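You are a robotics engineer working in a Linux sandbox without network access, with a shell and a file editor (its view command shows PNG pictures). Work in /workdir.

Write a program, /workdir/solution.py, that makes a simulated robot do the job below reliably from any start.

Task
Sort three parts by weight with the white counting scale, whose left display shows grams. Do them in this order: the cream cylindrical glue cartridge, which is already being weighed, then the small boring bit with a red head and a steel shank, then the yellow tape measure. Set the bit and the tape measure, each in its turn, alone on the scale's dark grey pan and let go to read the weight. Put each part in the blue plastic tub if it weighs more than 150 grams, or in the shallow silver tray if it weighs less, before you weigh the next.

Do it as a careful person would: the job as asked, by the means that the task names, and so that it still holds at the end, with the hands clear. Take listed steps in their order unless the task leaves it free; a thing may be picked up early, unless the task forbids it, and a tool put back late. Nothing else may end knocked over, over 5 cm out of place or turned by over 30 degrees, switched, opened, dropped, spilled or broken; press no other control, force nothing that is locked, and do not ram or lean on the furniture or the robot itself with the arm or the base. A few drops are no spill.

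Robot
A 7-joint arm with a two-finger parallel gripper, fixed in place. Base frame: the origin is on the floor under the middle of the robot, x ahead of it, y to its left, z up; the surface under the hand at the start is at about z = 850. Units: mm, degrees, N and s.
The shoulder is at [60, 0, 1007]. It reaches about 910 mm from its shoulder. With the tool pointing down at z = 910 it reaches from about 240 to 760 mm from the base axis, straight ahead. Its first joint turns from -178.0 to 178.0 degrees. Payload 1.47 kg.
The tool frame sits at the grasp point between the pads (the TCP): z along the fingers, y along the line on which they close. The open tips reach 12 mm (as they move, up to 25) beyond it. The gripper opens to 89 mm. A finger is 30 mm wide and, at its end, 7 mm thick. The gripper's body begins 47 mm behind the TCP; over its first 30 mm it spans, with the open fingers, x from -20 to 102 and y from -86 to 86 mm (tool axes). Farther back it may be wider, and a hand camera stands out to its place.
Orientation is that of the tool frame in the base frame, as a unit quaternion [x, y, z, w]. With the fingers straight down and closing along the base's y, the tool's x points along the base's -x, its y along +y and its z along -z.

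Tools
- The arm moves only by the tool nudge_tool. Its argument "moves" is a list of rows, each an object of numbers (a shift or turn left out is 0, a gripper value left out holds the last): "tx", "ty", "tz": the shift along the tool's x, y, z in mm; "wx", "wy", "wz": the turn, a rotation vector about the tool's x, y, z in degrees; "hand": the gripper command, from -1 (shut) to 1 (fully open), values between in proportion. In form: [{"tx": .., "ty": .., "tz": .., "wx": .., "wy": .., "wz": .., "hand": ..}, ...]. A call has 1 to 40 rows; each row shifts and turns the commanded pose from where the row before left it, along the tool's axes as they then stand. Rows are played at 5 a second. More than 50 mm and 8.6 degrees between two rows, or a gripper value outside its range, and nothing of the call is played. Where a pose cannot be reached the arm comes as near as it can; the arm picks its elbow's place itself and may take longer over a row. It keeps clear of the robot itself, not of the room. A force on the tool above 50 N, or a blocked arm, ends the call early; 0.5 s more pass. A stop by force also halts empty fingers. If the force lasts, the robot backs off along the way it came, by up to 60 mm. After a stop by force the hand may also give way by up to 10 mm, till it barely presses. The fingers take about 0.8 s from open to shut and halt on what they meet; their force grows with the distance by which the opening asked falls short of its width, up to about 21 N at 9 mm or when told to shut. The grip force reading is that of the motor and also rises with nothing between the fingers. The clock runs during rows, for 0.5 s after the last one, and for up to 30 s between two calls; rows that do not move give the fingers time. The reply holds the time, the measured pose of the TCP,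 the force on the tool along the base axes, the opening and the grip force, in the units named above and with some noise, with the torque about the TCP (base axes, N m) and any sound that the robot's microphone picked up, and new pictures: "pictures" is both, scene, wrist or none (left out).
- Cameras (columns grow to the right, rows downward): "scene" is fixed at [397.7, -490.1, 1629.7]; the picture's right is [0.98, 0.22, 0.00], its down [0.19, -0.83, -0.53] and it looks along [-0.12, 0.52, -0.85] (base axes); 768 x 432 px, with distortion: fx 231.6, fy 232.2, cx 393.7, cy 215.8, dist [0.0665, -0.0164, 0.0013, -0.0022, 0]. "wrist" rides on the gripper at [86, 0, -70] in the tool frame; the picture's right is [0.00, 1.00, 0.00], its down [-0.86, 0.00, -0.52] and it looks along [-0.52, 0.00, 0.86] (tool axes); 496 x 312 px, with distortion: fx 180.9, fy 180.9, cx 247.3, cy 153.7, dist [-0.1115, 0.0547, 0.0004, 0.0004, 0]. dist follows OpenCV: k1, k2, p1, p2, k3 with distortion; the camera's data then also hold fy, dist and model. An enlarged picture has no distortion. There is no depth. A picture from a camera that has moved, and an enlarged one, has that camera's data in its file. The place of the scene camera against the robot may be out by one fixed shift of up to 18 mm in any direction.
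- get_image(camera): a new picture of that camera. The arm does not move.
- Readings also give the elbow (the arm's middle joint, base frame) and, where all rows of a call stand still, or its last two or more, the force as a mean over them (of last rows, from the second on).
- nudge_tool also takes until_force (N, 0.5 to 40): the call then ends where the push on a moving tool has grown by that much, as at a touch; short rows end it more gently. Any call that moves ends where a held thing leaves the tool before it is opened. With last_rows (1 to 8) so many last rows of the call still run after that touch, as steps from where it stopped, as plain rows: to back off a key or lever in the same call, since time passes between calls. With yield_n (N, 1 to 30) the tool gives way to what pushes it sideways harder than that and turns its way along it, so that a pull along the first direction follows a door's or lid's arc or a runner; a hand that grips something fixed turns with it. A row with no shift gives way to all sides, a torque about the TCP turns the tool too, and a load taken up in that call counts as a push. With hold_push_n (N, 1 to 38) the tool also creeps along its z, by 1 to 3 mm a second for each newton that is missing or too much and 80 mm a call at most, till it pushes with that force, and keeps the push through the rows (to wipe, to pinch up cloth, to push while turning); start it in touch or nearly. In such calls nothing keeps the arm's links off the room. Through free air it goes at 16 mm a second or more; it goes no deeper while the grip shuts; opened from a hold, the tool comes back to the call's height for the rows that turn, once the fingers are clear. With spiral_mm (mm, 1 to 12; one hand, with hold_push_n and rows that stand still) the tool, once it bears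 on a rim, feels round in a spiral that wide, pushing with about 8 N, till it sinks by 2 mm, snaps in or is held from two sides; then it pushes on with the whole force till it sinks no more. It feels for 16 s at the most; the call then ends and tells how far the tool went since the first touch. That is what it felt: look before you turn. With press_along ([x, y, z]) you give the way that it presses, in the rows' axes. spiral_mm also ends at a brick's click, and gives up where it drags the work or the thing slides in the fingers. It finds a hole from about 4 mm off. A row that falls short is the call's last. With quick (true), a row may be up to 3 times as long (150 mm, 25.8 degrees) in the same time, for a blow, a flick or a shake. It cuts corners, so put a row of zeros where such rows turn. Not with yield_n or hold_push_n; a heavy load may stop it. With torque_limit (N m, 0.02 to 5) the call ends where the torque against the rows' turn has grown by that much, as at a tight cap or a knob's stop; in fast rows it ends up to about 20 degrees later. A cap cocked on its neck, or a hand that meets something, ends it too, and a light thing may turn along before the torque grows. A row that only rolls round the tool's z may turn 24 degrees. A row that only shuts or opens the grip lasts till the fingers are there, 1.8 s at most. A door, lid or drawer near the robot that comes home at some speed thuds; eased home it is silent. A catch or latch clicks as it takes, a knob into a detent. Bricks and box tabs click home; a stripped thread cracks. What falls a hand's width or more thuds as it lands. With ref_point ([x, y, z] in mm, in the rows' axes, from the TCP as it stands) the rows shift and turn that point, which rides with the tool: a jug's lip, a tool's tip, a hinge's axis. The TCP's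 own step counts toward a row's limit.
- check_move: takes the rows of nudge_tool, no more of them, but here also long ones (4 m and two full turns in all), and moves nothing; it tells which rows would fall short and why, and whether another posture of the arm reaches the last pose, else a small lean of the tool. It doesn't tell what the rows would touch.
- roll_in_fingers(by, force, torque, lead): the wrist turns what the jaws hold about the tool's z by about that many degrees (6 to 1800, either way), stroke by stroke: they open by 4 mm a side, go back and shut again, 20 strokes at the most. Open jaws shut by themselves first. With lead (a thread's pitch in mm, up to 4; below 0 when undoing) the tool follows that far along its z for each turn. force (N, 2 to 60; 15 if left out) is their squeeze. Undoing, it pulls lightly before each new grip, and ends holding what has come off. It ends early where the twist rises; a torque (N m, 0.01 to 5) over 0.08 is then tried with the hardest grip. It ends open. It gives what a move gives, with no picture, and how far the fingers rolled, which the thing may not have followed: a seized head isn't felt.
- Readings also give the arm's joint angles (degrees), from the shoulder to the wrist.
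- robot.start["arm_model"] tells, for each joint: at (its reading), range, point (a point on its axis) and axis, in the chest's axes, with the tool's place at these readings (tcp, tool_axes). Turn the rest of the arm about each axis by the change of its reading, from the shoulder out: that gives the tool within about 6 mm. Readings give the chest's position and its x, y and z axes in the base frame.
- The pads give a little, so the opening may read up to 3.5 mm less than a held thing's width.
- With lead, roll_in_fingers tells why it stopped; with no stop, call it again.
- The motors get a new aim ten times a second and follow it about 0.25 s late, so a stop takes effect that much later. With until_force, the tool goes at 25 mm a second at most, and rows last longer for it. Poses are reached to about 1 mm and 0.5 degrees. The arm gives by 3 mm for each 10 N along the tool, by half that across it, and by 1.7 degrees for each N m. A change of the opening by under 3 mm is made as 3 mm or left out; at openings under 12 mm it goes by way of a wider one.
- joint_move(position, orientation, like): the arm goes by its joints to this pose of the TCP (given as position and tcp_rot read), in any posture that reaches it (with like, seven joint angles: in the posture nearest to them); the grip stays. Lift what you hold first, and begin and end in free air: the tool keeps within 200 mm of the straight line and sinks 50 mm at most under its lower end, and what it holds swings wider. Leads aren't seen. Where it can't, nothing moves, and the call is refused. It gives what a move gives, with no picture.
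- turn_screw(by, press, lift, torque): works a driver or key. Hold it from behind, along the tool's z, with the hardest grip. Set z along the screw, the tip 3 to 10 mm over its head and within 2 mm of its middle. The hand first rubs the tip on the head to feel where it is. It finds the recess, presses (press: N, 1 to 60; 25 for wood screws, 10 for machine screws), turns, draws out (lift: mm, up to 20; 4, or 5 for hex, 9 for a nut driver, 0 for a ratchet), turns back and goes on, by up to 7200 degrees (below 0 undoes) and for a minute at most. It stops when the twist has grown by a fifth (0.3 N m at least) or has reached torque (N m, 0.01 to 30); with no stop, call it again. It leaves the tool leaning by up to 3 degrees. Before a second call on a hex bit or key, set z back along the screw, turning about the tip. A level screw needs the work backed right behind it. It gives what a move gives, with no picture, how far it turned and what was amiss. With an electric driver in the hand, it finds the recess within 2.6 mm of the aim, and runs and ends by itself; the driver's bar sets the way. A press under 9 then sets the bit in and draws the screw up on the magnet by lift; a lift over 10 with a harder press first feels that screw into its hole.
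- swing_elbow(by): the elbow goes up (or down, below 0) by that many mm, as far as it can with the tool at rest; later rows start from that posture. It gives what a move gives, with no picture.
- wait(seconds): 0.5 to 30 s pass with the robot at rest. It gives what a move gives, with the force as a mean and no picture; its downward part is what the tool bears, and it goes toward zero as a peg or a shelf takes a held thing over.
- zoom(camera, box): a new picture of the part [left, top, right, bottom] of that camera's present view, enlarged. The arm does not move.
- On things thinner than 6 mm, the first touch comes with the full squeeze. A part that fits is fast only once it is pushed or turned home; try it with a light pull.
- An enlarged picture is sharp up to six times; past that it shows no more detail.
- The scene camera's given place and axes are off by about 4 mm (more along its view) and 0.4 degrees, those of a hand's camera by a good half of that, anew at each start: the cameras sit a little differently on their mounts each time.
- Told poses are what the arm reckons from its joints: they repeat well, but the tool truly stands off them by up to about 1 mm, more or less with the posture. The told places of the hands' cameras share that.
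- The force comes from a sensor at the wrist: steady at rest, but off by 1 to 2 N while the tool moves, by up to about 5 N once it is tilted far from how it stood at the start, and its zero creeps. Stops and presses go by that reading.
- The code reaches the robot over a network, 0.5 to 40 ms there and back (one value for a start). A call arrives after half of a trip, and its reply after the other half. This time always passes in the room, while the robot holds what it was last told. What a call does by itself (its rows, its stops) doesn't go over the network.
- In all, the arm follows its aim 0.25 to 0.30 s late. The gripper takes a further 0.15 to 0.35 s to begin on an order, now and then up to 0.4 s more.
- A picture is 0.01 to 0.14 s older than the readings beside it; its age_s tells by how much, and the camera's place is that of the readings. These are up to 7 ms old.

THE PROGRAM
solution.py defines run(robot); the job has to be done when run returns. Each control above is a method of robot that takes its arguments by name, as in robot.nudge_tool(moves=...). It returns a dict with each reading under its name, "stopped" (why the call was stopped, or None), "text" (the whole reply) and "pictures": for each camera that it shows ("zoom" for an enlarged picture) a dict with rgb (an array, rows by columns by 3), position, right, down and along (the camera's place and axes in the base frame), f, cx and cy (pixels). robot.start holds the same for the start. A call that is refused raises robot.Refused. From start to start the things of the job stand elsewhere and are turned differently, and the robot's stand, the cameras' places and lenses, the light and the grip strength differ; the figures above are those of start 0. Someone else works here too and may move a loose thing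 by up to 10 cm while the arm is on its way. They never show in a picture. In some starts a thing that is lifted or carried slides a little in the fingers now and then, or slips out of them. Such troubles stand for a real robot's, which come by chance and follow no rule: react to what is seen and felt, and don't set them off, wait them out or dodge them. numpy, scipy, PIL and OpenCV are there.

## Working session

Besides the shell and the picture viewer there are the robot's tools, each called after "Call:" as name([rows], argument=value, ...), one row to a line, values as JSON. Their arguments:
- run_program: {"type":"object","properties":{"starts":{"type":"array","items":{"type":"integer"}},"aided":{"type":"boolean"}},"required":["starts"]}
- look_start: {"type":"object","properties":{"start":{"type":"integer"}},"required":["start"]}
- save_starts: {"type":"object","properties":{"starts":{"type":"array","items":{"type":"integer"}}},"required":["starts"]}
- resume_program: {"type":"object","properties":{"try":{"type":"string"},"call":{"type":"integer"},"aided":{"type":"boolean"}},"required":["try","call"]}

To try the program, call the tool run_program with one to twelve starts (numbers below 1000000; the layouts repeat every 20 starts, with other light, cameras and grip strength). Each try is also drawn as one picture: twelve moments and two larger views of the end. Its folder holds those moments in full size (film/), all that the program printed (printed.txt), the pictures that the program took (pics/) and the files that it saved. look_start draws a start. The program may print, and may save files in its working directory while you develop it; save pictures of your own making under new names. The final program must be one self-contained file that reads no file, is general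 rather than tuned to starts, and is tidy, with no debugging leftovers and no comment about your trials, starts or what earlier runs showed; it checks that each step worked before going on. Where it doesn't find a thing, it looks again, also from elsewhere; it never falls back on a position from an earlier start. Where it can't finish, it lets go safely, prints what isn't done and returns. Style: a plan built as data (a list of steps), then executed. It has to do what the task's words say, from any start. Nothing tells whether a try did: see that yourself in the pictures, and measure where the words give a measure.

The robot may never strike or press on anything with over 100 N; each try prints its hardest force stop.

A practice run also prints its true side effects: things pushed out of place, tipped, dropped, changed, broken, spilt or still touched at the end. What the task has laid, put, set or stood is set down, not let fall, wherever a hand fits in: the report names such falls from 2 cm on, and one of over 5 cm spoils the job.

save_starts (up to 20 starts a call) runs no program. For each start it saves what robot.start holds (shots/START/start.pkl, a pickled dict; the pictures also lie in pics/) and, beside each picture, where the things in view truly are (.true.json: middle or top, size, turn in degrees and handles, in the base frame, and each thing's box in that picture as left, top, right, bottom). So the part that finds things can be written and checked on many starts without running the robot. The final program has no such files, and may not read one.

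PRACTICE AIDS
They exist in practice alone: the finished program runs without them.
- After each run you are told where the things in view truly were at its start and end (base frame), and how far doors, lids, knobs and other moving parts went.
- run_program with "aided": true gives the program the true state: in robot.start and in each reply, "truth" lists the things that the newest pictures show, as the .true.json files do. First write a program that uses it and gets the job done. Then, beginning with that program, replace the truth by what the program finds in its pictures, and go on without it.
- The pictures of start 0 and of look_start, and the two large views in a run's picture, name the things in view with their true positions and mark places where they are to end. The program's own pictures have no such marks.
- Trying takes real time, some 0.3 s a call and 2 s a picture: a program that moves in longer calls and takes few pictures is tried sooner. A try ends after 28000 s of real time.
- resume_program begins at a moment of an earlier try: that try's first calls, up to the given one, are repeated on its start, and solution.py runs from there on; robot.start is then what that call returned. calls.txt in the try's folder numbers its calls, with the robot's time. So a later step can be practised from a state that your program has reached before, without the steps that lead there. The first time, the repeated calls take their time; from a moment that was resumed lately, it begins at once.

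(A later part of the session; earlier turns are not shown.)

View /tmp/sc0.png

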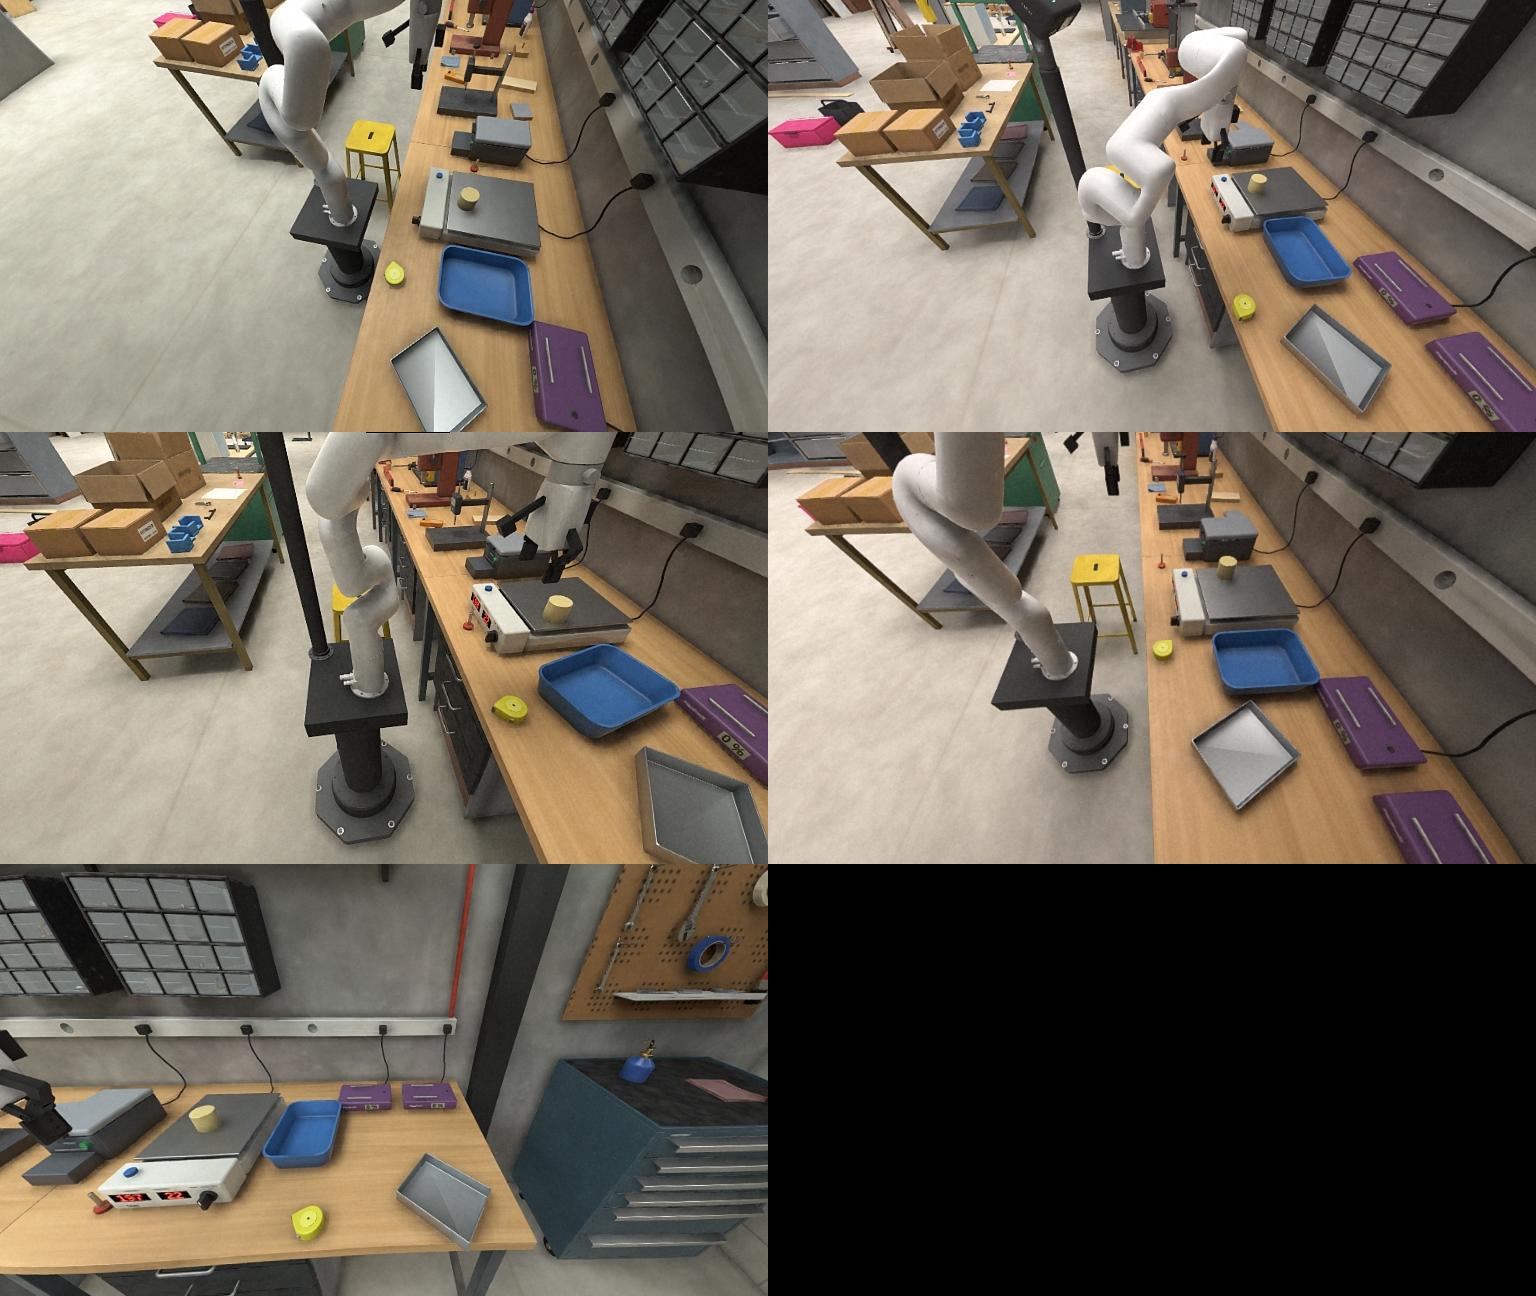

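View /tmp/wr0.png

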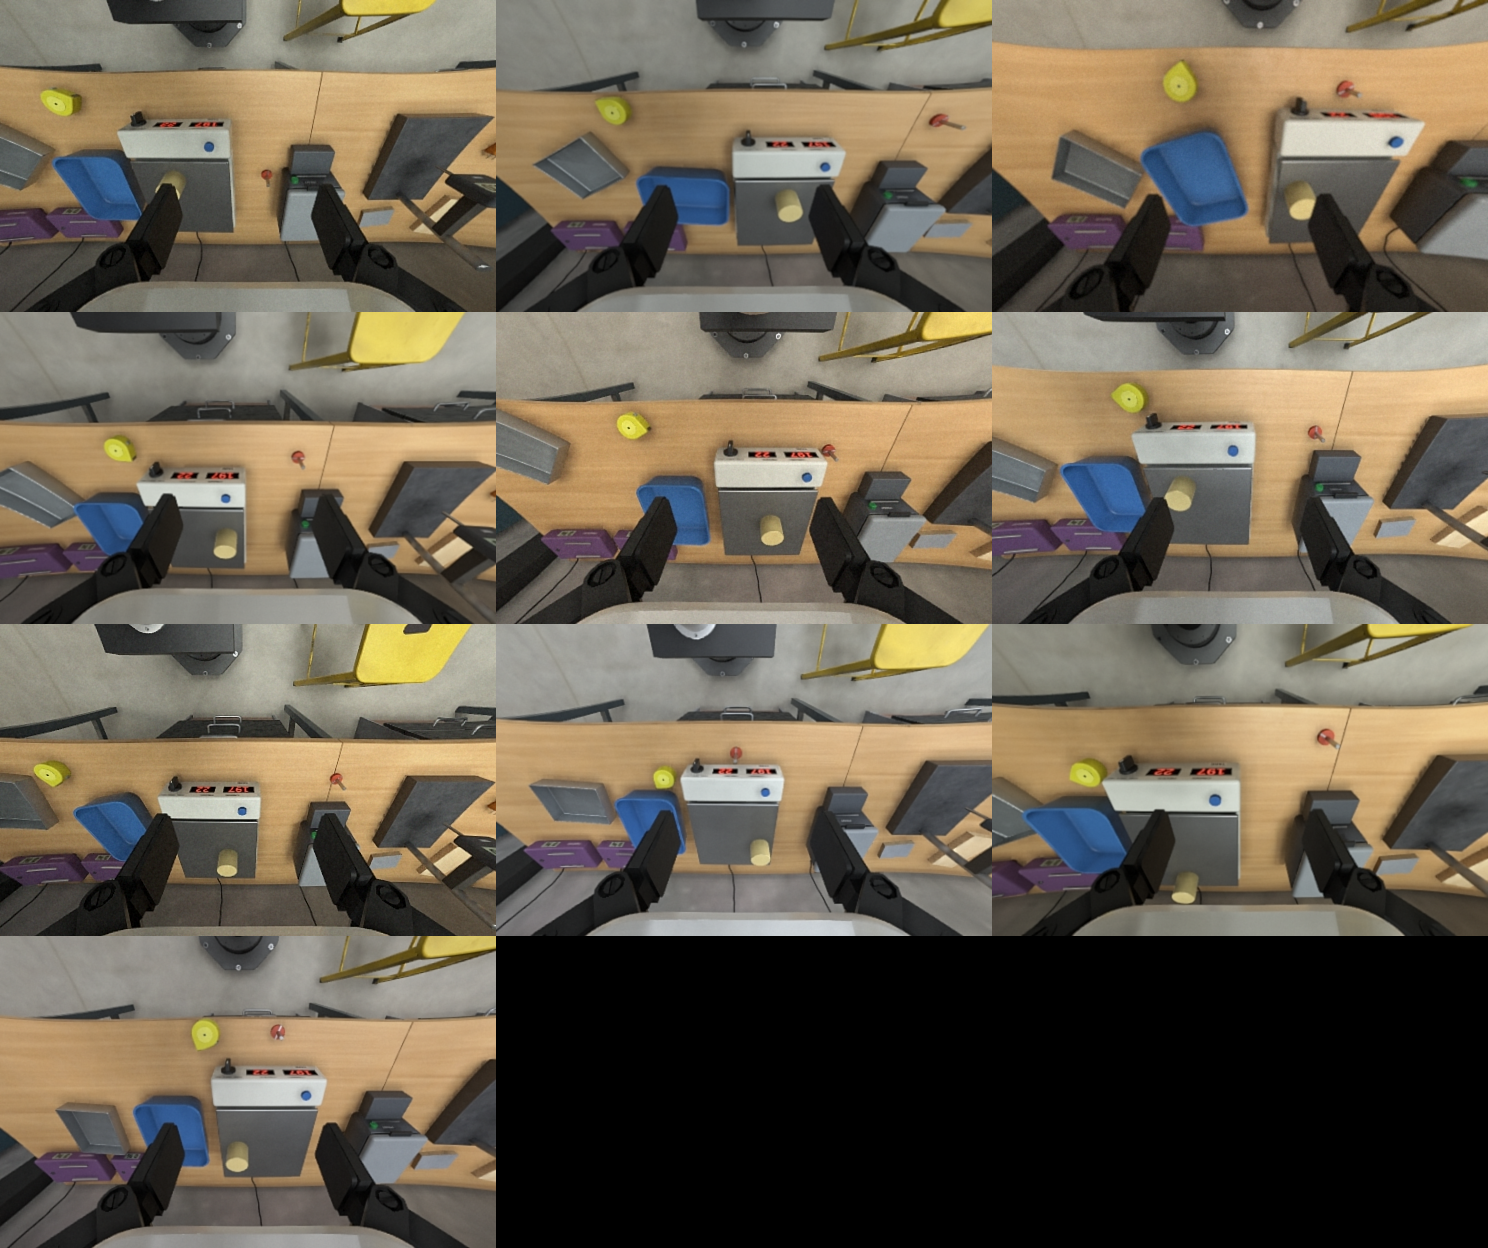

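View /tmp/wr1.png

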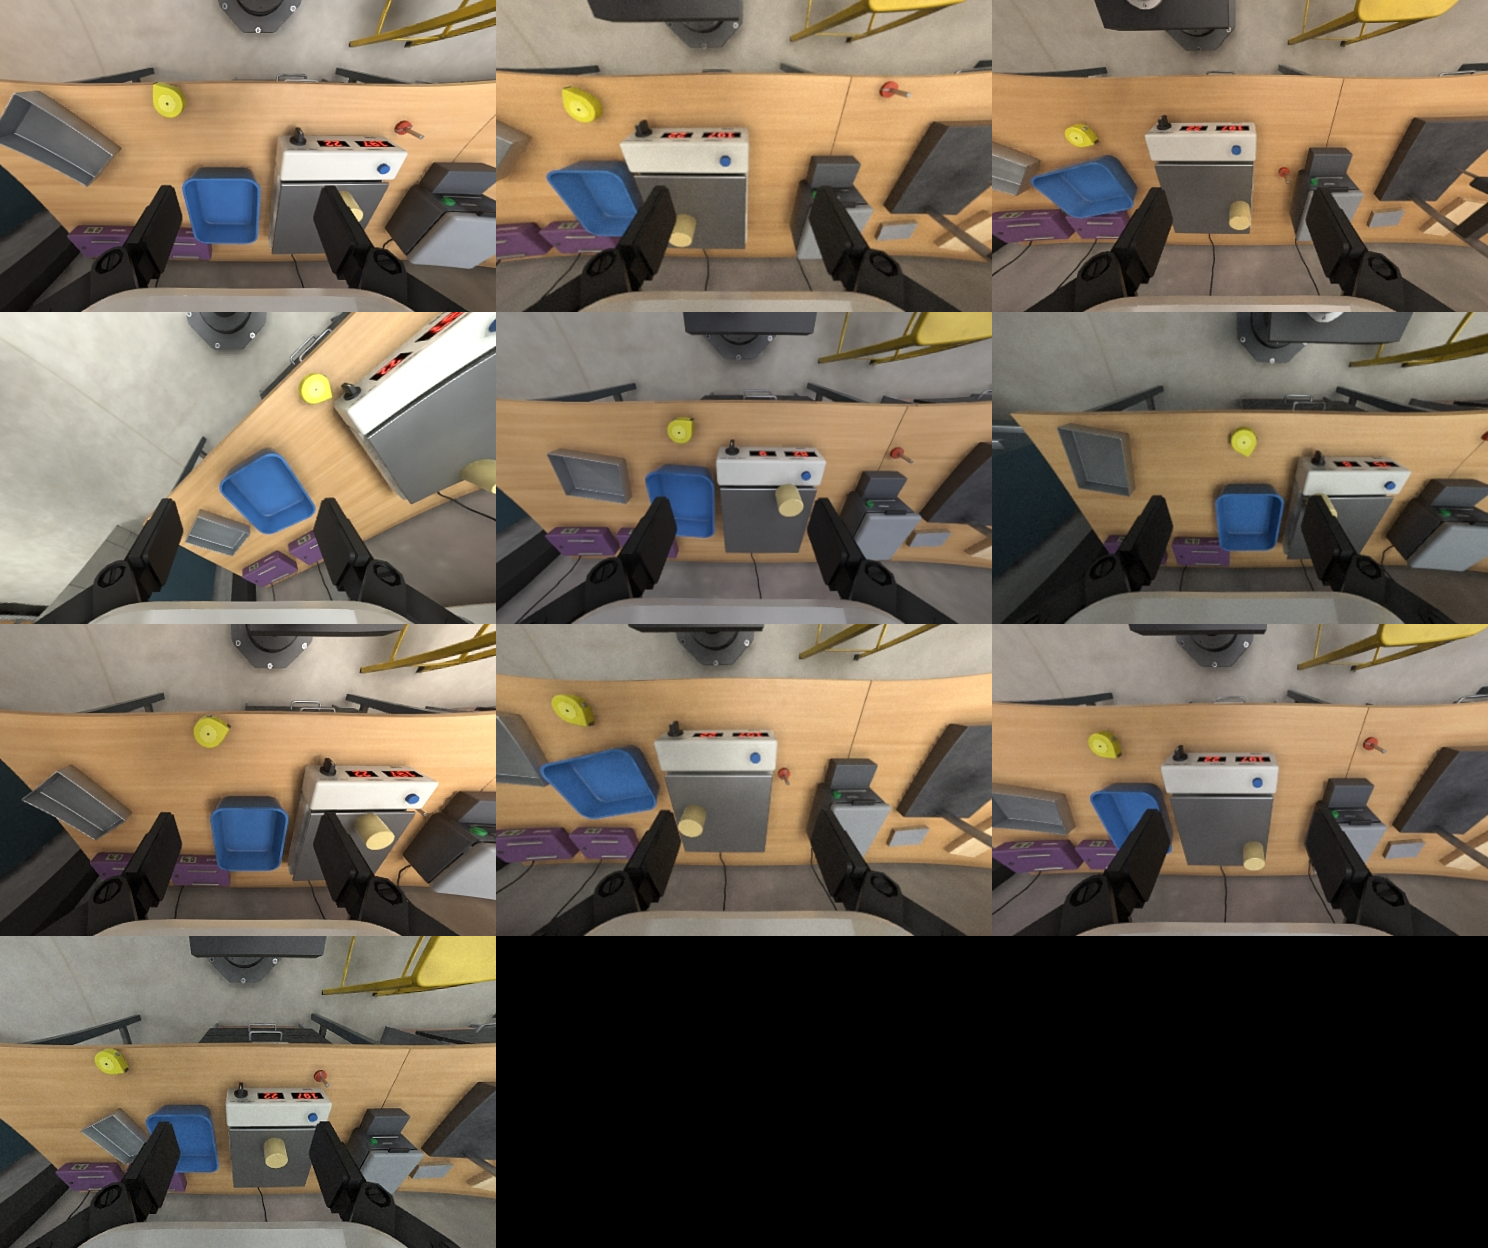

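View /tmp/sc2.png

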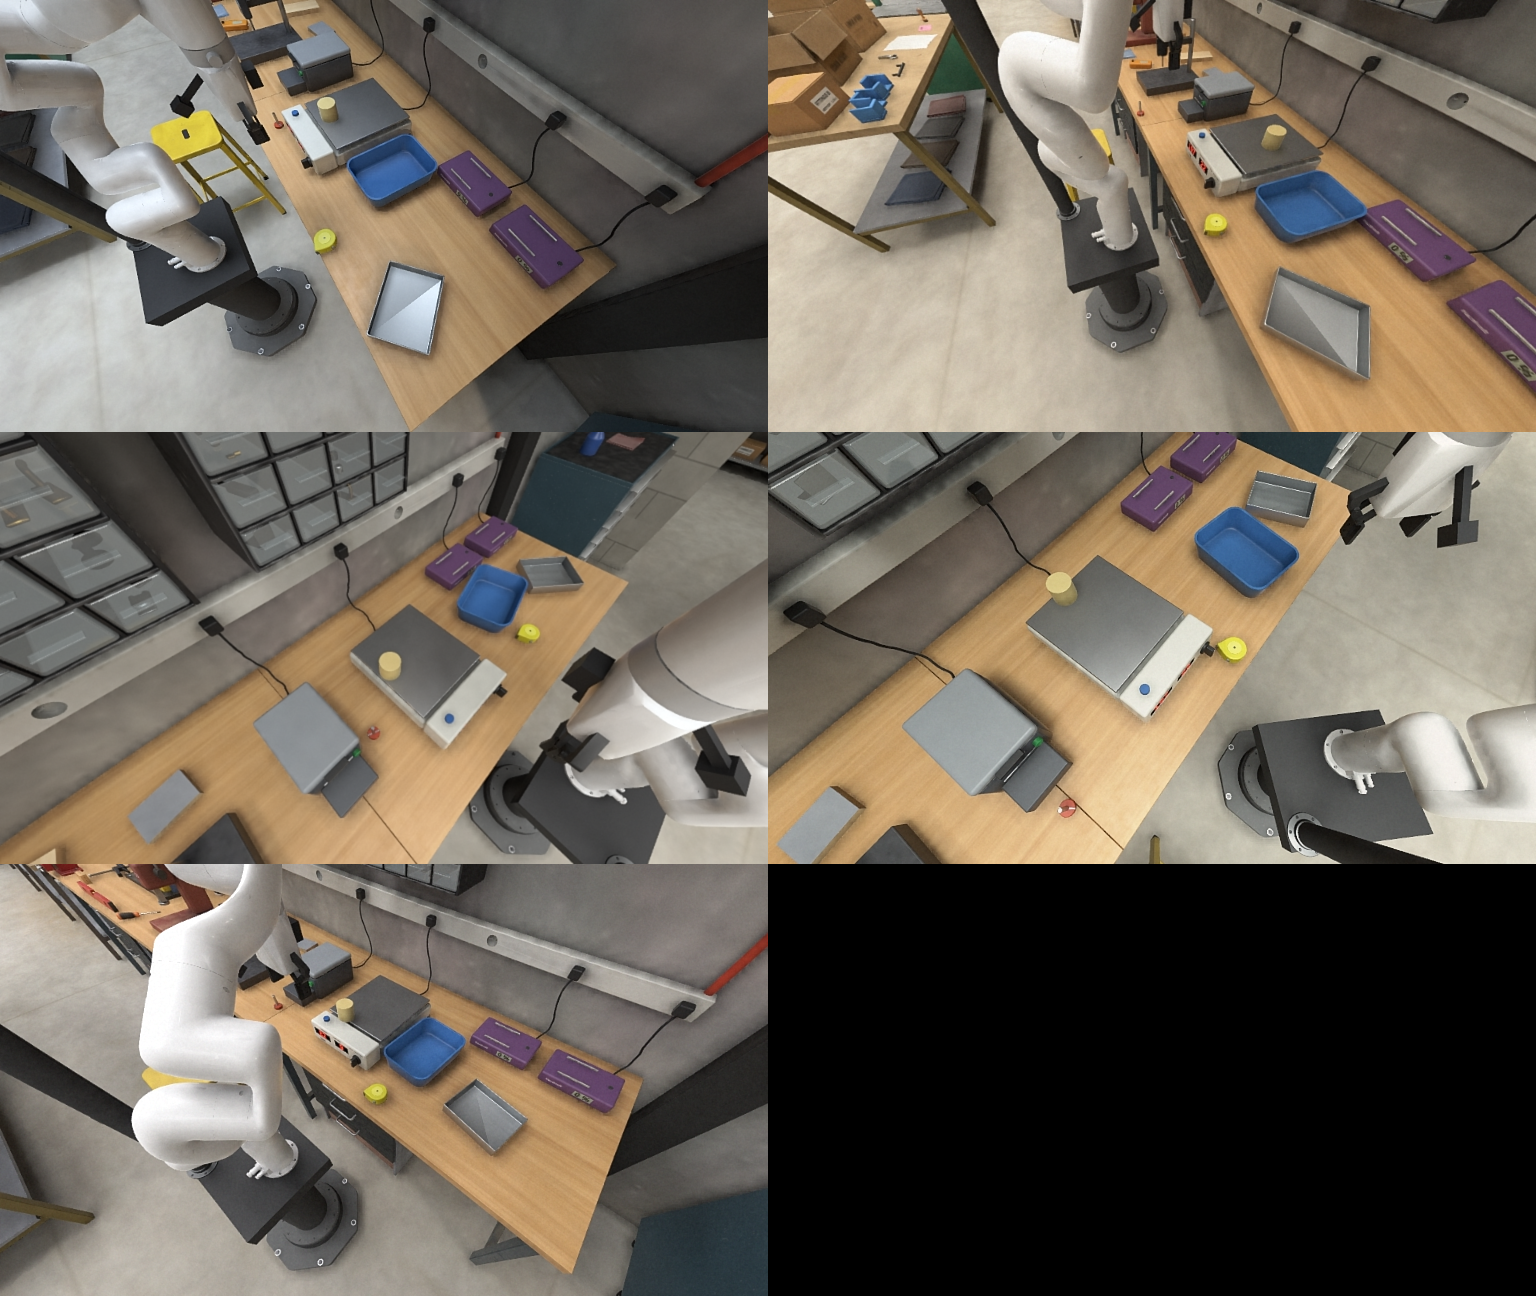

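View /tmp/sc3.png

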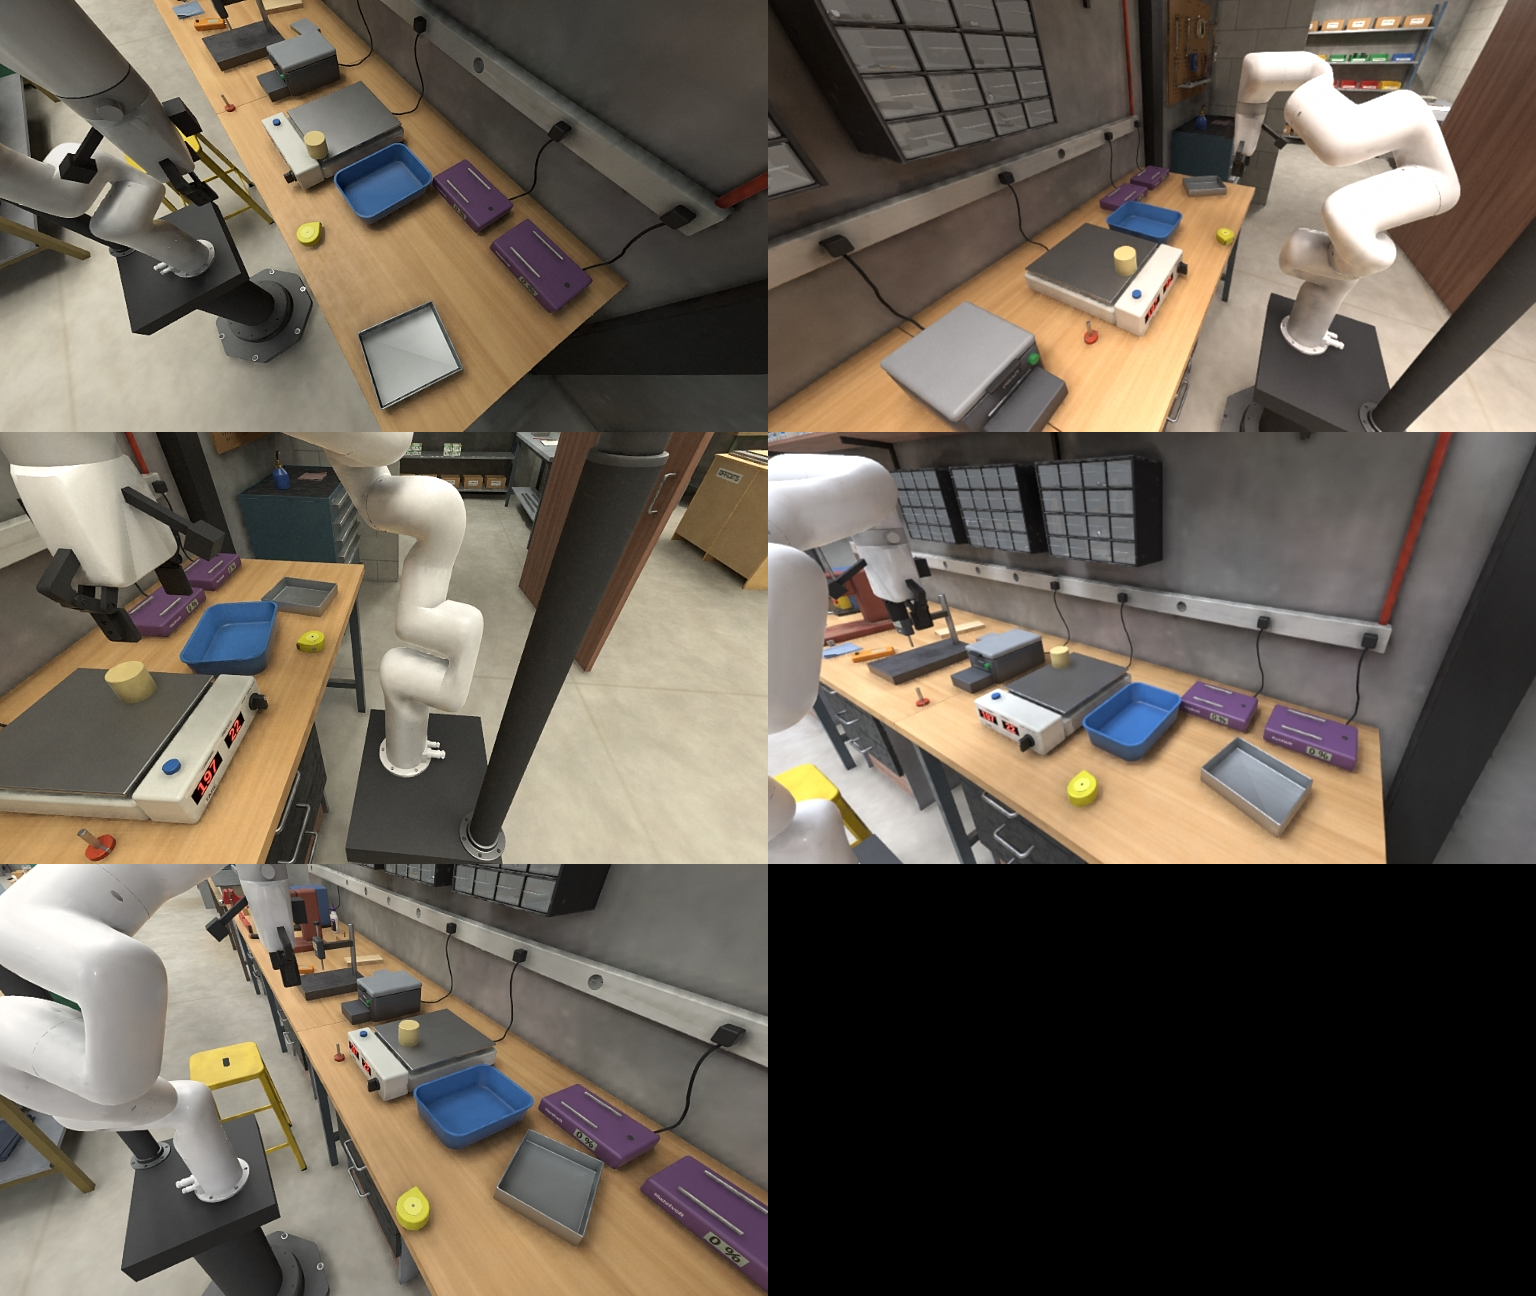

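Call:
look_start(start=14)

```text
time: 0.0
position: [319.3, 29.3, 1253.5]
tcp_rot: [-0.002, 1.0, 0.001, 0.003]
wrist_force: [0.0, 0.0, 0.0]
ft_torque: [0.0, 0.0, 0.0]
grip_width: 89.0
finger_force: 0.0
joint angles: [69.0, -38.7, -28.3, 93.4, -20.1, 119.9, -144.4]
elbow: [30.7, -145.8, 1265.0]
chest position: [-0.0, -0.2, 1007.1]
chest axes: [[1.0, 0.0004, 0.0], [-0.0004, 1.0, 0.0], [0.0, 0.0, 1.0]]
pictures: runs/002_start14/pics/000_scene.png, runs/002_start14/pics/000_wrist.png
```

```bash
cd /workdir; python3 -c "
import pickle,json
import numpy as np
from scipy.spatial.transform import Rotation as R
np.set_printoptions(precision=3,suppress=True,linewidth=200)
for i in range(20):
    s=pickle.load(open(f'shots/{i}/start.pkl','rb'))
    w=s['pictures']['wrist']; M=R.from_quat(s['tcp_rot']).as_matrix()
    print(i,s['joint angles'],s['elbow'],M.T@(w['position']-s['position']),M.T@w['along'],M.T@w['right'],w['cx'],w['cy'],w['dist'][:2], s['grip_width'])
"
```

```text
0 [43.4, -14.9, -1.0, 84.2, -0.3, 110.6, -137.7] [43.1, -17.1, 1304.0] [ 86.099   0.472 -69.7  ] [-0.518  0.     0.855] [-0.  1. -0.] 247.3 153.7 [-0.112  0.055] 88.8
1 [68.1, -44.9, -30.3, 98.7, -23.9, 119.7, -146.8] [19.0, -172.2, 1246.0] [ 86.34  -0.35 -69.23] [-0.517 -0.     0.856] [-0.002  1.    -0.001] 247.3 153.7 [-0.112  0.055] 88.8
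2 [-42.6, -15.6, 18.5, 95.8, 5.0, 99.1, 156.1] [48.0, 33.1, 1303.1] [ 86.      0.272 -69.5  ] [-0.517 -0.     0.856] [-0.002  1.    -0.001] 247.3 153.7 [-0.112  0.055] 88.8
3 [47.6, -9.4, 0.7, 85.3, 0.1, 104.0, -131.7] [61.8, 3.2, 1305.0] [ 85.9  -0.4 -69.3] [-0.517  0.001  0.856] [ 0.     1.    -0.001] 247.3 153.7 [-0.112  0.055] 88.8
4 [-86.9, -48.8, 31.6, 95.6, 28.8, 124.9, 132.6] [77.0, 192.0, 1234.1] [ 86.16    0.872 -69.472] [-0.518  0.001  0.855] [ 0.     1.    -0.001] 247.3 153.7 [-0.112  0.055] 88.9
5 [40.6, -9.8, 0.2, 83.4, 0.1, 106.3, -139.3] [61.0, 1.0, 1304.8] [ 86.362  -0.288 -69.674] [-0.516 -0.001  0.857] [0.    1.    0.001] 247.3 153.7 [-0.112  0.055] 88.7
6 [46.0, -14.9, 0.1, 85.1, 0.1, 109.8, -133.8] [42.9, -18.1, 1304.0] [ 85.6     0.439 -69.599] [-0.518  0.     0.856] [0. 1. 0.] 247.3 153.7 [-0.112  0.055] 88.8
7 [66.6, -28.8, -19.7, 88.6, -10.5, 118.3, -136.0] [37.9, -97.1, 1288.1] [ 84.937   0.639 -69.43 ] [-0.517  0.001  0.856] [-0.001  1.    -0.001] 247.3 153.7 [-0.112  0.055] 88.8
8 [46.4, -16.9, -6.2, 103.7, -1.8, 93.2, -139.7] [40.0, -30.2, 1302.0] [ 85.8   0.9 -69.6] [-0.517  0.     0.856] [ 0.  1. -0.] 247.3 153.7 [-0.112  0.055] 88.8
9 [81.2, -31.6, -42.2, 88.1, -22.7, 114.6, -146.3] [75.9, -124.0, 1277.0] [ 85.3   0.4 -69.8] [-0.517  0.001  0.856] [-0.001  1.    -0.002] 247.3 153.7 [-0.112  0.055] 88.7
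10 [-94.7, -43.4, 45.3, 98.3, 31.7, 111.8, 134.5] [111.0, 170.9, 1245.0] [ 86.299   0.334 -69.501] [-0.518  0.001  0.855] [-0.     1.    -0.001] 247.3 153.7 [-0.112  0.055] 88.8
11 [44.2, -21.0, -1.8, 100.0, -0.6, 101.0, -137.6] [20.8, -40.1, 1299.0] [ 85.439   0.8   -69.429] [-0.517 -0.001  0.856] [-0.003  1.    -0.001] 247.3 153.7 [-0.112  0.055] 88.7
12 [47.0, -12.9, -1.3, 79.8, -0.3, 113.0, -134.4] [51.1, -11.0, 1304.0] [ 86.   -0.7 -70. ] [-0.516  0.002  0.856] [ 0.001  1.    -0.001] 247.3 153.7 [-0.112  0.055] 88.7
13 [85.7, -28.1, -40.1, 87.6, -19.2, 113.4, -138.7] [85.8, -105.2, 1284.0] [ 86.441   0.627 -69.527] [-0.519 -0.001  0.855] [-0.     1.     0.001] 247.3 153.7 [-0.112  0.055] 88.9
14 [69.0, -38.7, -28.3, 93.4, -20.1, 119.9, -144.4] [30.7, -145.8, 1265.0] [ 85.983   0.483 -69.517] [-0.517 -0.001  0.856] [0.002 1.    0.002] 247.3 153.7 [-0.112  0.055] 89.0
15 [-35.0, -21.8, -4.7, 93.4, -1.8, 108.3, 140.0] [8.0, 30.9, 1297.9] [ 84.8  -0.5 -69.3] [-0.519 -0.001  0.855] [-0.  1.  0.] 247.3 153.7 [-0.112  0.055] 88.9
16 [-89.9, -40.2, 35.1, 105.5, 23.0, 107.7, 125.6] [90.0, 155.9, 1258.1] [ 85.099   0.57  -69.5  ] [-0.518  0.001  0.855] [ 0.001  1.    -0.001] 247.3 153.7 [-0.112  0.055] 88.8
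17 [70.4, -20.1, -28.2, 86.9, -9.9, 110.7, -140.0] [64.0, -61.8, 1298.0] [ 86.402  -0.316 -69.401] [-0.516 -0.002  0.857] [-0.002  1.     0.001] 247.3 153.7 [-0.112  0.055] 88.9
18 [67.2, -24.5, -25.3, 91.8, -10.9, 110.3, -139.8] [49.9, -81.1, 1292.9] [ 85.8   0.9 -69.2] [-0.517  0.     0.856] [0.001 1.    0.001] 247.3 153.7 [-0.112  0.055] 88.8
19 [68.5, -41.9, -29.0, 97.4, -21.8, 118.8, -144.8] [23.9, -160.0, 1256.1] [ 85.761   0.6   -69.572] [-0.518  0.001  0.856] [0.001 1.    0.   ] 247.3 153.7 [-0.112  0.055] 88.9
```

View /workdir/runs/002_start14/pics/000_wrist.png

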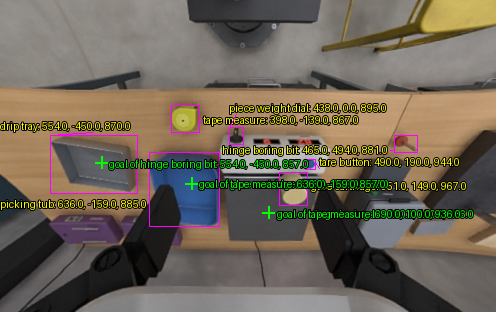

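```bash
mkdir -p /workdir/dev && cd /workdir/dev && cat > kin.py <<'EOF'
import numpy as np, pickle
from scipy.spatial.transform import Rotation as Rot
np.set_printoptions(precision=2,suppress=True,linewidth=200)
s=pickle.load(open('/workdir/shots/0/start.pkl','rb'))
m=s['arm_model']
def fk(q,m=m):
    R=np.eye(3);t=np.zeros(3);pts=[];axs=[]
    for p,a,d in zip(m['point'],m['axis'],np.radians(np.array(q)-m['at'])):
        p=np.array(p);a=np.array(a)/np.linalg.norm(a)
        pts.append(R@p+t);axs.append(R@a)
        Rj=Rot.from_rotvec(a*d).as_matrix()
        t=t+R@(p-Rj@p);R=R@Rj
    return R@np.array(m['tcp'])+t,R@np.array(m['tool_axes']).T,np.array(pts),np.array(axs)
if __name__=='__main__':
    print(*fk([0]*7),sep='\n')
    for i in range(1,20,3):
        s=pickle.load(open(f'/workdir/shots/{i}/start.pkl','rb'))
        print(fk(s['joint angles'])[0]+[0,0,1007],s['position'])
    for q in ([0,20,0,84,0,70,0],[0,40,0,60,0,70,0]):
        print(*fk(q),sep='\n')
EOF
python3 kin.py
```

```text
[-40.92  -0.01 882.29]
[[-1. -0. -0.]
 [ 0. -1. -0.]
 [-0. -0.  1.]]
[[ 60.     0.     0.  ]
 [ 60.     0.     0.  ]
 [ 59.95  -0.02 293.01]
 [112.47  -0.03 293.05]
 [ 35.01   0.05 635.54]
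 [ 35.01   0.05 635.54]
 [-40.95   0.01 732.49]]
[[ 0.  0.  1.]
 [-0.  1.  0.]
 [-0.  0.  1.]
 [-0.  1. -0.]
 [-0.  0.  1.]
 [ 0.  1. -0.]
 [-0. -0.  1.]]
[ 319.7   -12.88 1230.82] [319.6, -12.6, 1231.4]
[ 320.09  -16.33 1239.04] [320.2, -16.6, 1239.2]
[ 292.21  130.85 1270.54] [292.1, 131.1, 1270.2]
[ 399.9   -63.84 1187.61] [399.9, -63.6, 1187.3]
[ 374.53  114.06 1240.69] [374.4, 114.2, 1240.6]
[ 336.67 -134.98 1184.13] [336.3, -135.0, 1184.0]
[ 320.34   13.38 1237.72] [320.0, 13.4, 1238.0]
[661.89   0.    12.27]
[[ 0.99  0.    0.1 ]
 [ 0.   -1.   -0.  ]
 [ 0.1   0.   -0.99]]
[[ 60.     0.     0.  ]
 [ 60.     0.     0.  ]
 [160.17  -0.01 275.36]
 [209.53  -0.02 257.43]
 [560.59   0.07 249.73]
 [560.59   0.07 249.73]
 [646.27   0.03 161.25]]
[[ 0.    0.    1.  ]
 [-0.    1.    0.  ]
 [ 0.34  0.    0.94]
 [-0.    1.   -0.  ]
 [ 0.97  0.   -0.24]
 [-0.    1.   -0.  ]
 [ 0.1  -0.   -0.99]]
[756.92   0.01 -22.25]
[[ 0.98  0.    0.17]
 [ 0.   -1.   -0.  ]
 [ 0.17  0.   -0.98]]
[[ 60.     0.     0.  ]
 [ 60.     0.     0.  ]
 [248.31  -0.01 224.49]
 [288.56  -0.01 190.76]
 [639.3    0.08 207.57]
 [639.3    0.08 207.57]
 [730.94   0.04 125.28]]
[[ 0.    0.    1.  ]
 [-0.    1.    0.  ]
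 [ 0.64  0.    0.77]
 [-0.    1.   -0.  ]
 [ 0.98  0.   -0.17]
 [-0.    1.   -0.  ]
 [ 0.17 -0.   -0.98]]
```

```bash
cd /workdir && cat > solution.py <<'EOF'
import numpy as np, pickle, time
from scipy.spatial.transform import Rotation as Rot
def ori(yaw,tilt=0,az=None):
    az=yaw if az is None else az
    R=Rot.from_euler('z',yaw,degrees=True)*Rot.from_euler('x',180,degrees=True)
    a=np.radians(az)
    return Rot.from_rotvec(np.radians(tilt)*np.array([np.sin(a),-np.cos(a),0]))*R
def run(robot):
    st={'r':robot.start}
    def rows(p,R):
        r=st['r'];p0=np.array(r['position']);R0=Rot.from_quat(r['tcp_rot'])
        d=np.array(p)-p0;w=(R0.inv()*R).as_rotvec()
        n=int(max(np.linalg.norm(d)/40,np.degrees(np.linalg.norm(w))/8,1))+1
        out=[]
        for i in range(n):
            t=(R0*Rot.from_rotvec(w*i/n)).inv().apply(d/n);v=np.degrees(w/n)
            out.append(dict(tx=t[0],ty=t[1],tz=t[2],wx=v[0],wy=v[1],wz=v[2]))
        return out
    def go(p,R,**k):
        r=robot.nudge_tool(moves=rows(p,R),**k);st['r']=r
        print('go',p,r['position'],r['joint angles'],r['stopped'],r['wrist_force'],r['time']);return r
    saved=[]
    def zoom(c,b):
        t=time.time();z=robot.zoom(camera=c,box=b);p=z['pictures']['zoom']
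        print('zoom',b,p['rgb'].shape,{k:v for k,v in p.items() if k!='rgb'},z.get('time'),time.time()-t);saved.append(p);return z
    r=robot.joint_move(position=[450,100,1250],orientation=list(ori(10).as_quat()),like=[10,0,0,84,0,100,0]);st['r']=r
    print(r)
    c=robot.check_move(moves=rows([900,0,950],ori(0)));print(c)
    c=robot.check_move(moves=rows([500,0,1150],ori(0)));print(c)
    r=go([620,50,1200],ori(0),pictures='both');print(r['text']);saved.append(r['pictures']['wrist'])
    z=zoom('wrist',[0,0,496,312]);print(z['text'],z.keys())
    zoom('wrist',[148,56,348,256])
    r=go([592,295,1000],ori(26),pictures='both');saved.append(r['pictures']['wrist'])
    zoom('wrist',[198,120,298,220])
    go([500,100,1100],ori(0))
    r=go([348,-255,980],ori(-36),pictures='both');saved.append(r['pictures']['wrist'])
    zoom('wrist',[168,100,328,260])
    go([400,-255,1100],ori(-36))
    r=go([540,-400,1100],ori(-36),pictures='both');saved.append(r['pictures']['wrist'])
    zoom('wrist',[0,0,496,312])
    go([400,0,1100],ori(0))
    r=go([330,60,1020],ori(135),pictures='both');saved.append(r['pictures']['wrist'])
    zoom('wrist',[0,0,496,312])
    for h in (0,-0.5,-1,1):
        r=robot.nudge_tool(moves=[dict(hand=h)],pictures='both');print(h,r['grip_width'],r['finger_force'],r['time']);saved.append(r['pictures']['wrist'])
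    r=robot.wait(seconds=1);print(r)
    pickle.dump(saved,open('saved.pkl','wb'))
EOF
```

```text
(no output)
```

Call:
run_program(starts=[0])

```text
start 0: the program ran to its end; ended at 32 s after 22 calls; force stops 0; side effects: none; picture: runs/003_start0/film.png
truly, at the start (base frame, mm): glue cartridge middle [548.0, 31.0, 966.0], turned -31.0 degrees; picking tub middle [620.0, -230.0, 885.0], turned -180.0 degrees; hinge boring bit middle [592.0, 295.0, 881.0], turned -16.0 degrees; scale pan top [640.0, 50.0, 936.0], turned -90.0 degrees; drip tray middle [512.0, -503.0, 870.0], turned -46.0 degrees; tape measure middle [348.0, -255.0, 867.0], turned 153.0 degrees; tare button middle [440.0, 140.0, 944.0], slid to -0.0 (shut 0.0, open 4.0); print button middle [554.0, 365.0, 931.0], slid to -0.0 (shut 0.0, open 4.0)
truly, at the end (base frame, mm): glue cartridge middle [548.0, 31.0, 966.0], turned -31.0 degrees; picking tub middle [620.0, -230.0, 885.0], turned -180.0 degrees; hinge boring bit middle [592.0, 295.0, 881.0], turned -16.0 degrees; scale pan top [640.0, 50.0, 936.0], turned -90.0 degrees; drip tray middle [512.0, -503.0, 870.0], turned -46.0 degrees; tape measure middle [348.0, -255.0, 867.0], turned 153.0 degrees; tare button middle [440.0, 140.0, 944.0], slid to -0.0 (shut 0.0, open 4.0); piece weight dial middle [388.0, -50.0, 895.0], turned to -0.0 degrees (shut -60.0, open 60.0); counting scale middle [600.0, 50.0, 894.0], turned -90.0 degrees; scale pan middle [640.0, 50.0, 930.0], slid to 0.2 (shut -2.0, open 8.0)
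truly, parts that move: tare button slides from 0 (shut) to 4 (open) mm: -0 at the start, -0 to -0 on the way, -0 at the end; print button slides from 0 (shut) to 4 (open) mm: -0 at the start, -0 to -0 on the way, -0 at the end; scale pan slides from -2 (shut) to 8 (open) mm: 0.2 at the start, 0.2 to 0.2 on the way, 0.2 at the end; piece weight dial turns from -60 (shut) to 60 (open) degrees: -0 at the start, -0 to -0 on the way, -0 at the end; third bottom third small parts cabinet drawer slides from 0 (shut) to 125 (open) mm: 0 at the start, 0 to 0 on the way, 0 at the end; third bottom second small parts cabinet drawer slides from 0 (shut) to 125 (open) mm: 0 at the start, 0 to 0 on the way, 0 at the end; third bottom right small parts cabinet drawer slides from 0 (shut) to 125 (open) mm: 0 at the start, 0 to 0 on the way, 0 at the end; third third third small parts cabinet drawer slides from 0 (shut) to 125 (open) mm: 0 at the start, 0 to 0 on the way, 0 at the end
.6] [13.9, -5.3, -1.4, 101.3, 0.5, 83.7, 12.4] None [-0.2, 0.4, 0.2] 9.6
go [348, -255, 980] [348.6, -255.5, 981.8] [-10.4, -19.2, -28.0, 131.5, -9.8, 65.8, 2.6] None [-0.2, -0.2, 0.3] 13.0
zoom [168, 100, 328, 260] (312, 496, 3) {'position': array([ 418.2, -304.5, 1051.5]), 'right': array([-0.5827, -0.8127,  0.0012]), 'down': array([-0.6961,  0.4999,  0.5153]), 'along': array([-0.4194,  0.2994, -0.857 ]), 'f': 338.1, 'cx': 246.7, 'cy': 103.2, 'age_s': 0.04} None 0.6552231311798096
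go [400, -255, 1100] [400.0, -254.1, 1099.9] [-7.9, -11.5, -25.4, 106.1, -5.0, 84.3, 3.9] None [0.0, 0.3, -0.1] 14.4
go [540, -400, 1100] [539.9, -400.3, 1099.8] [-30.4, 43.6, -27.2, 33.9, 19.0, 105.0, -9.5] None [-0.1, 0.0, 0.0] 16.9
zoom [0, 0, 496, 312] (312, 496, 3) {'position': array([ 609. , -450.4, 1169.7]), 'right': array([-0.5903, -0.8072,  0.0013]), 'down': array([-0.6911,  0.5063,  0.5158]), 'along': array([-0.417 ,  0.3036, -0.8567]), 'f': 170.7, 'cx': 247.7, 'cy': 153.5, 'age_s': 0.016} None 0.717322826385498
go [400, 0, 1100] [398.5, -1.1, 1101.5] [11.4, -26.7, -8.6, 119.9, -3.9, 86.9, 3.6] None [0.1, -0.2, -0.2] 19.9
go [330, 60, 1020] [330.4, 60.1, 1019.8] [44.5, -45.0, -23.2, 142.2, -16.5, 80.6, -104.5] None [-0.1, 0.0, -0.2] 24.0
zoom [0, 0, 496, 312] (312, 496, 3) {'position': array([ 269.7,  121.6, 1089.4]), 'right': array([0.709 , 0.7052, 0.0027]), 'down': array([ 0.6017, -0.6068,  0.5193]), 'along': array([ 0.3678, -0.3666, -0.8546]), 'f': 170.7, 'cx': 247.7, 'cy': 153.5, 'age_s': 0.021} None 0.6722879409790039
0 44.4 0.1 26.1
-0.5 22.4 0.2 27.2
-1 0.0 15.2 28.6
1 88.8 0.1 30.1
{'stopped': None, 'text': 'time: 31.6\nposition: [330.4, 60.0, 1019.8]\ntcp_rot: [0.384, 0.923, 0.001, 0.001]\nwrist_force: [0.0, 0.3, -0.3]\nmean force: [-0.09, 0.14, -0.21]\nft_torque: [-0.05, 0.0, 0.0]\ngrip_width: 88.8\nfinger_force: 0.0\njoint angles: [44.5, -45.0, -23.2, 142.2, -16.5, 80.6, -104.5]\nelbow: [-49.2, -135.8, 1248.0]\nchest position: [-0.1, 0.0, 1007.0]\nchest axes: [[1.0, 0.0, 0.0], [0.0, 1.0, 0.0], [0.0, 0.0, 1.0]]', 'time': 31.6, 'position': [330.4, 60.0, 1019.8], 'tcp_rot': [0.384, 0.923, 0.001, 0.001], 'wrist_force': [0.0, 0.3, -0.3], 'mean force': [-0.09, 0.14, -0.21], 'ft_torque': [-0.05, 0.0, 0.0], 'grip_width': 88.8, 'finger_force': 0.0, 'joint angles':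 [44.5, -45.0, -23.2, 142.2, -16.5, 80.6, -104.5], 'elbow': [-49.2, -135.8, 1248.0], 'chest position': [-0.1, 0.0, 1007.0], 'chest axes': [[1.0, 0.0, 0.0], [0.0, 1.0, 0.0], [0.0, 0.0, 1.0]], 'pictures': {}}
```

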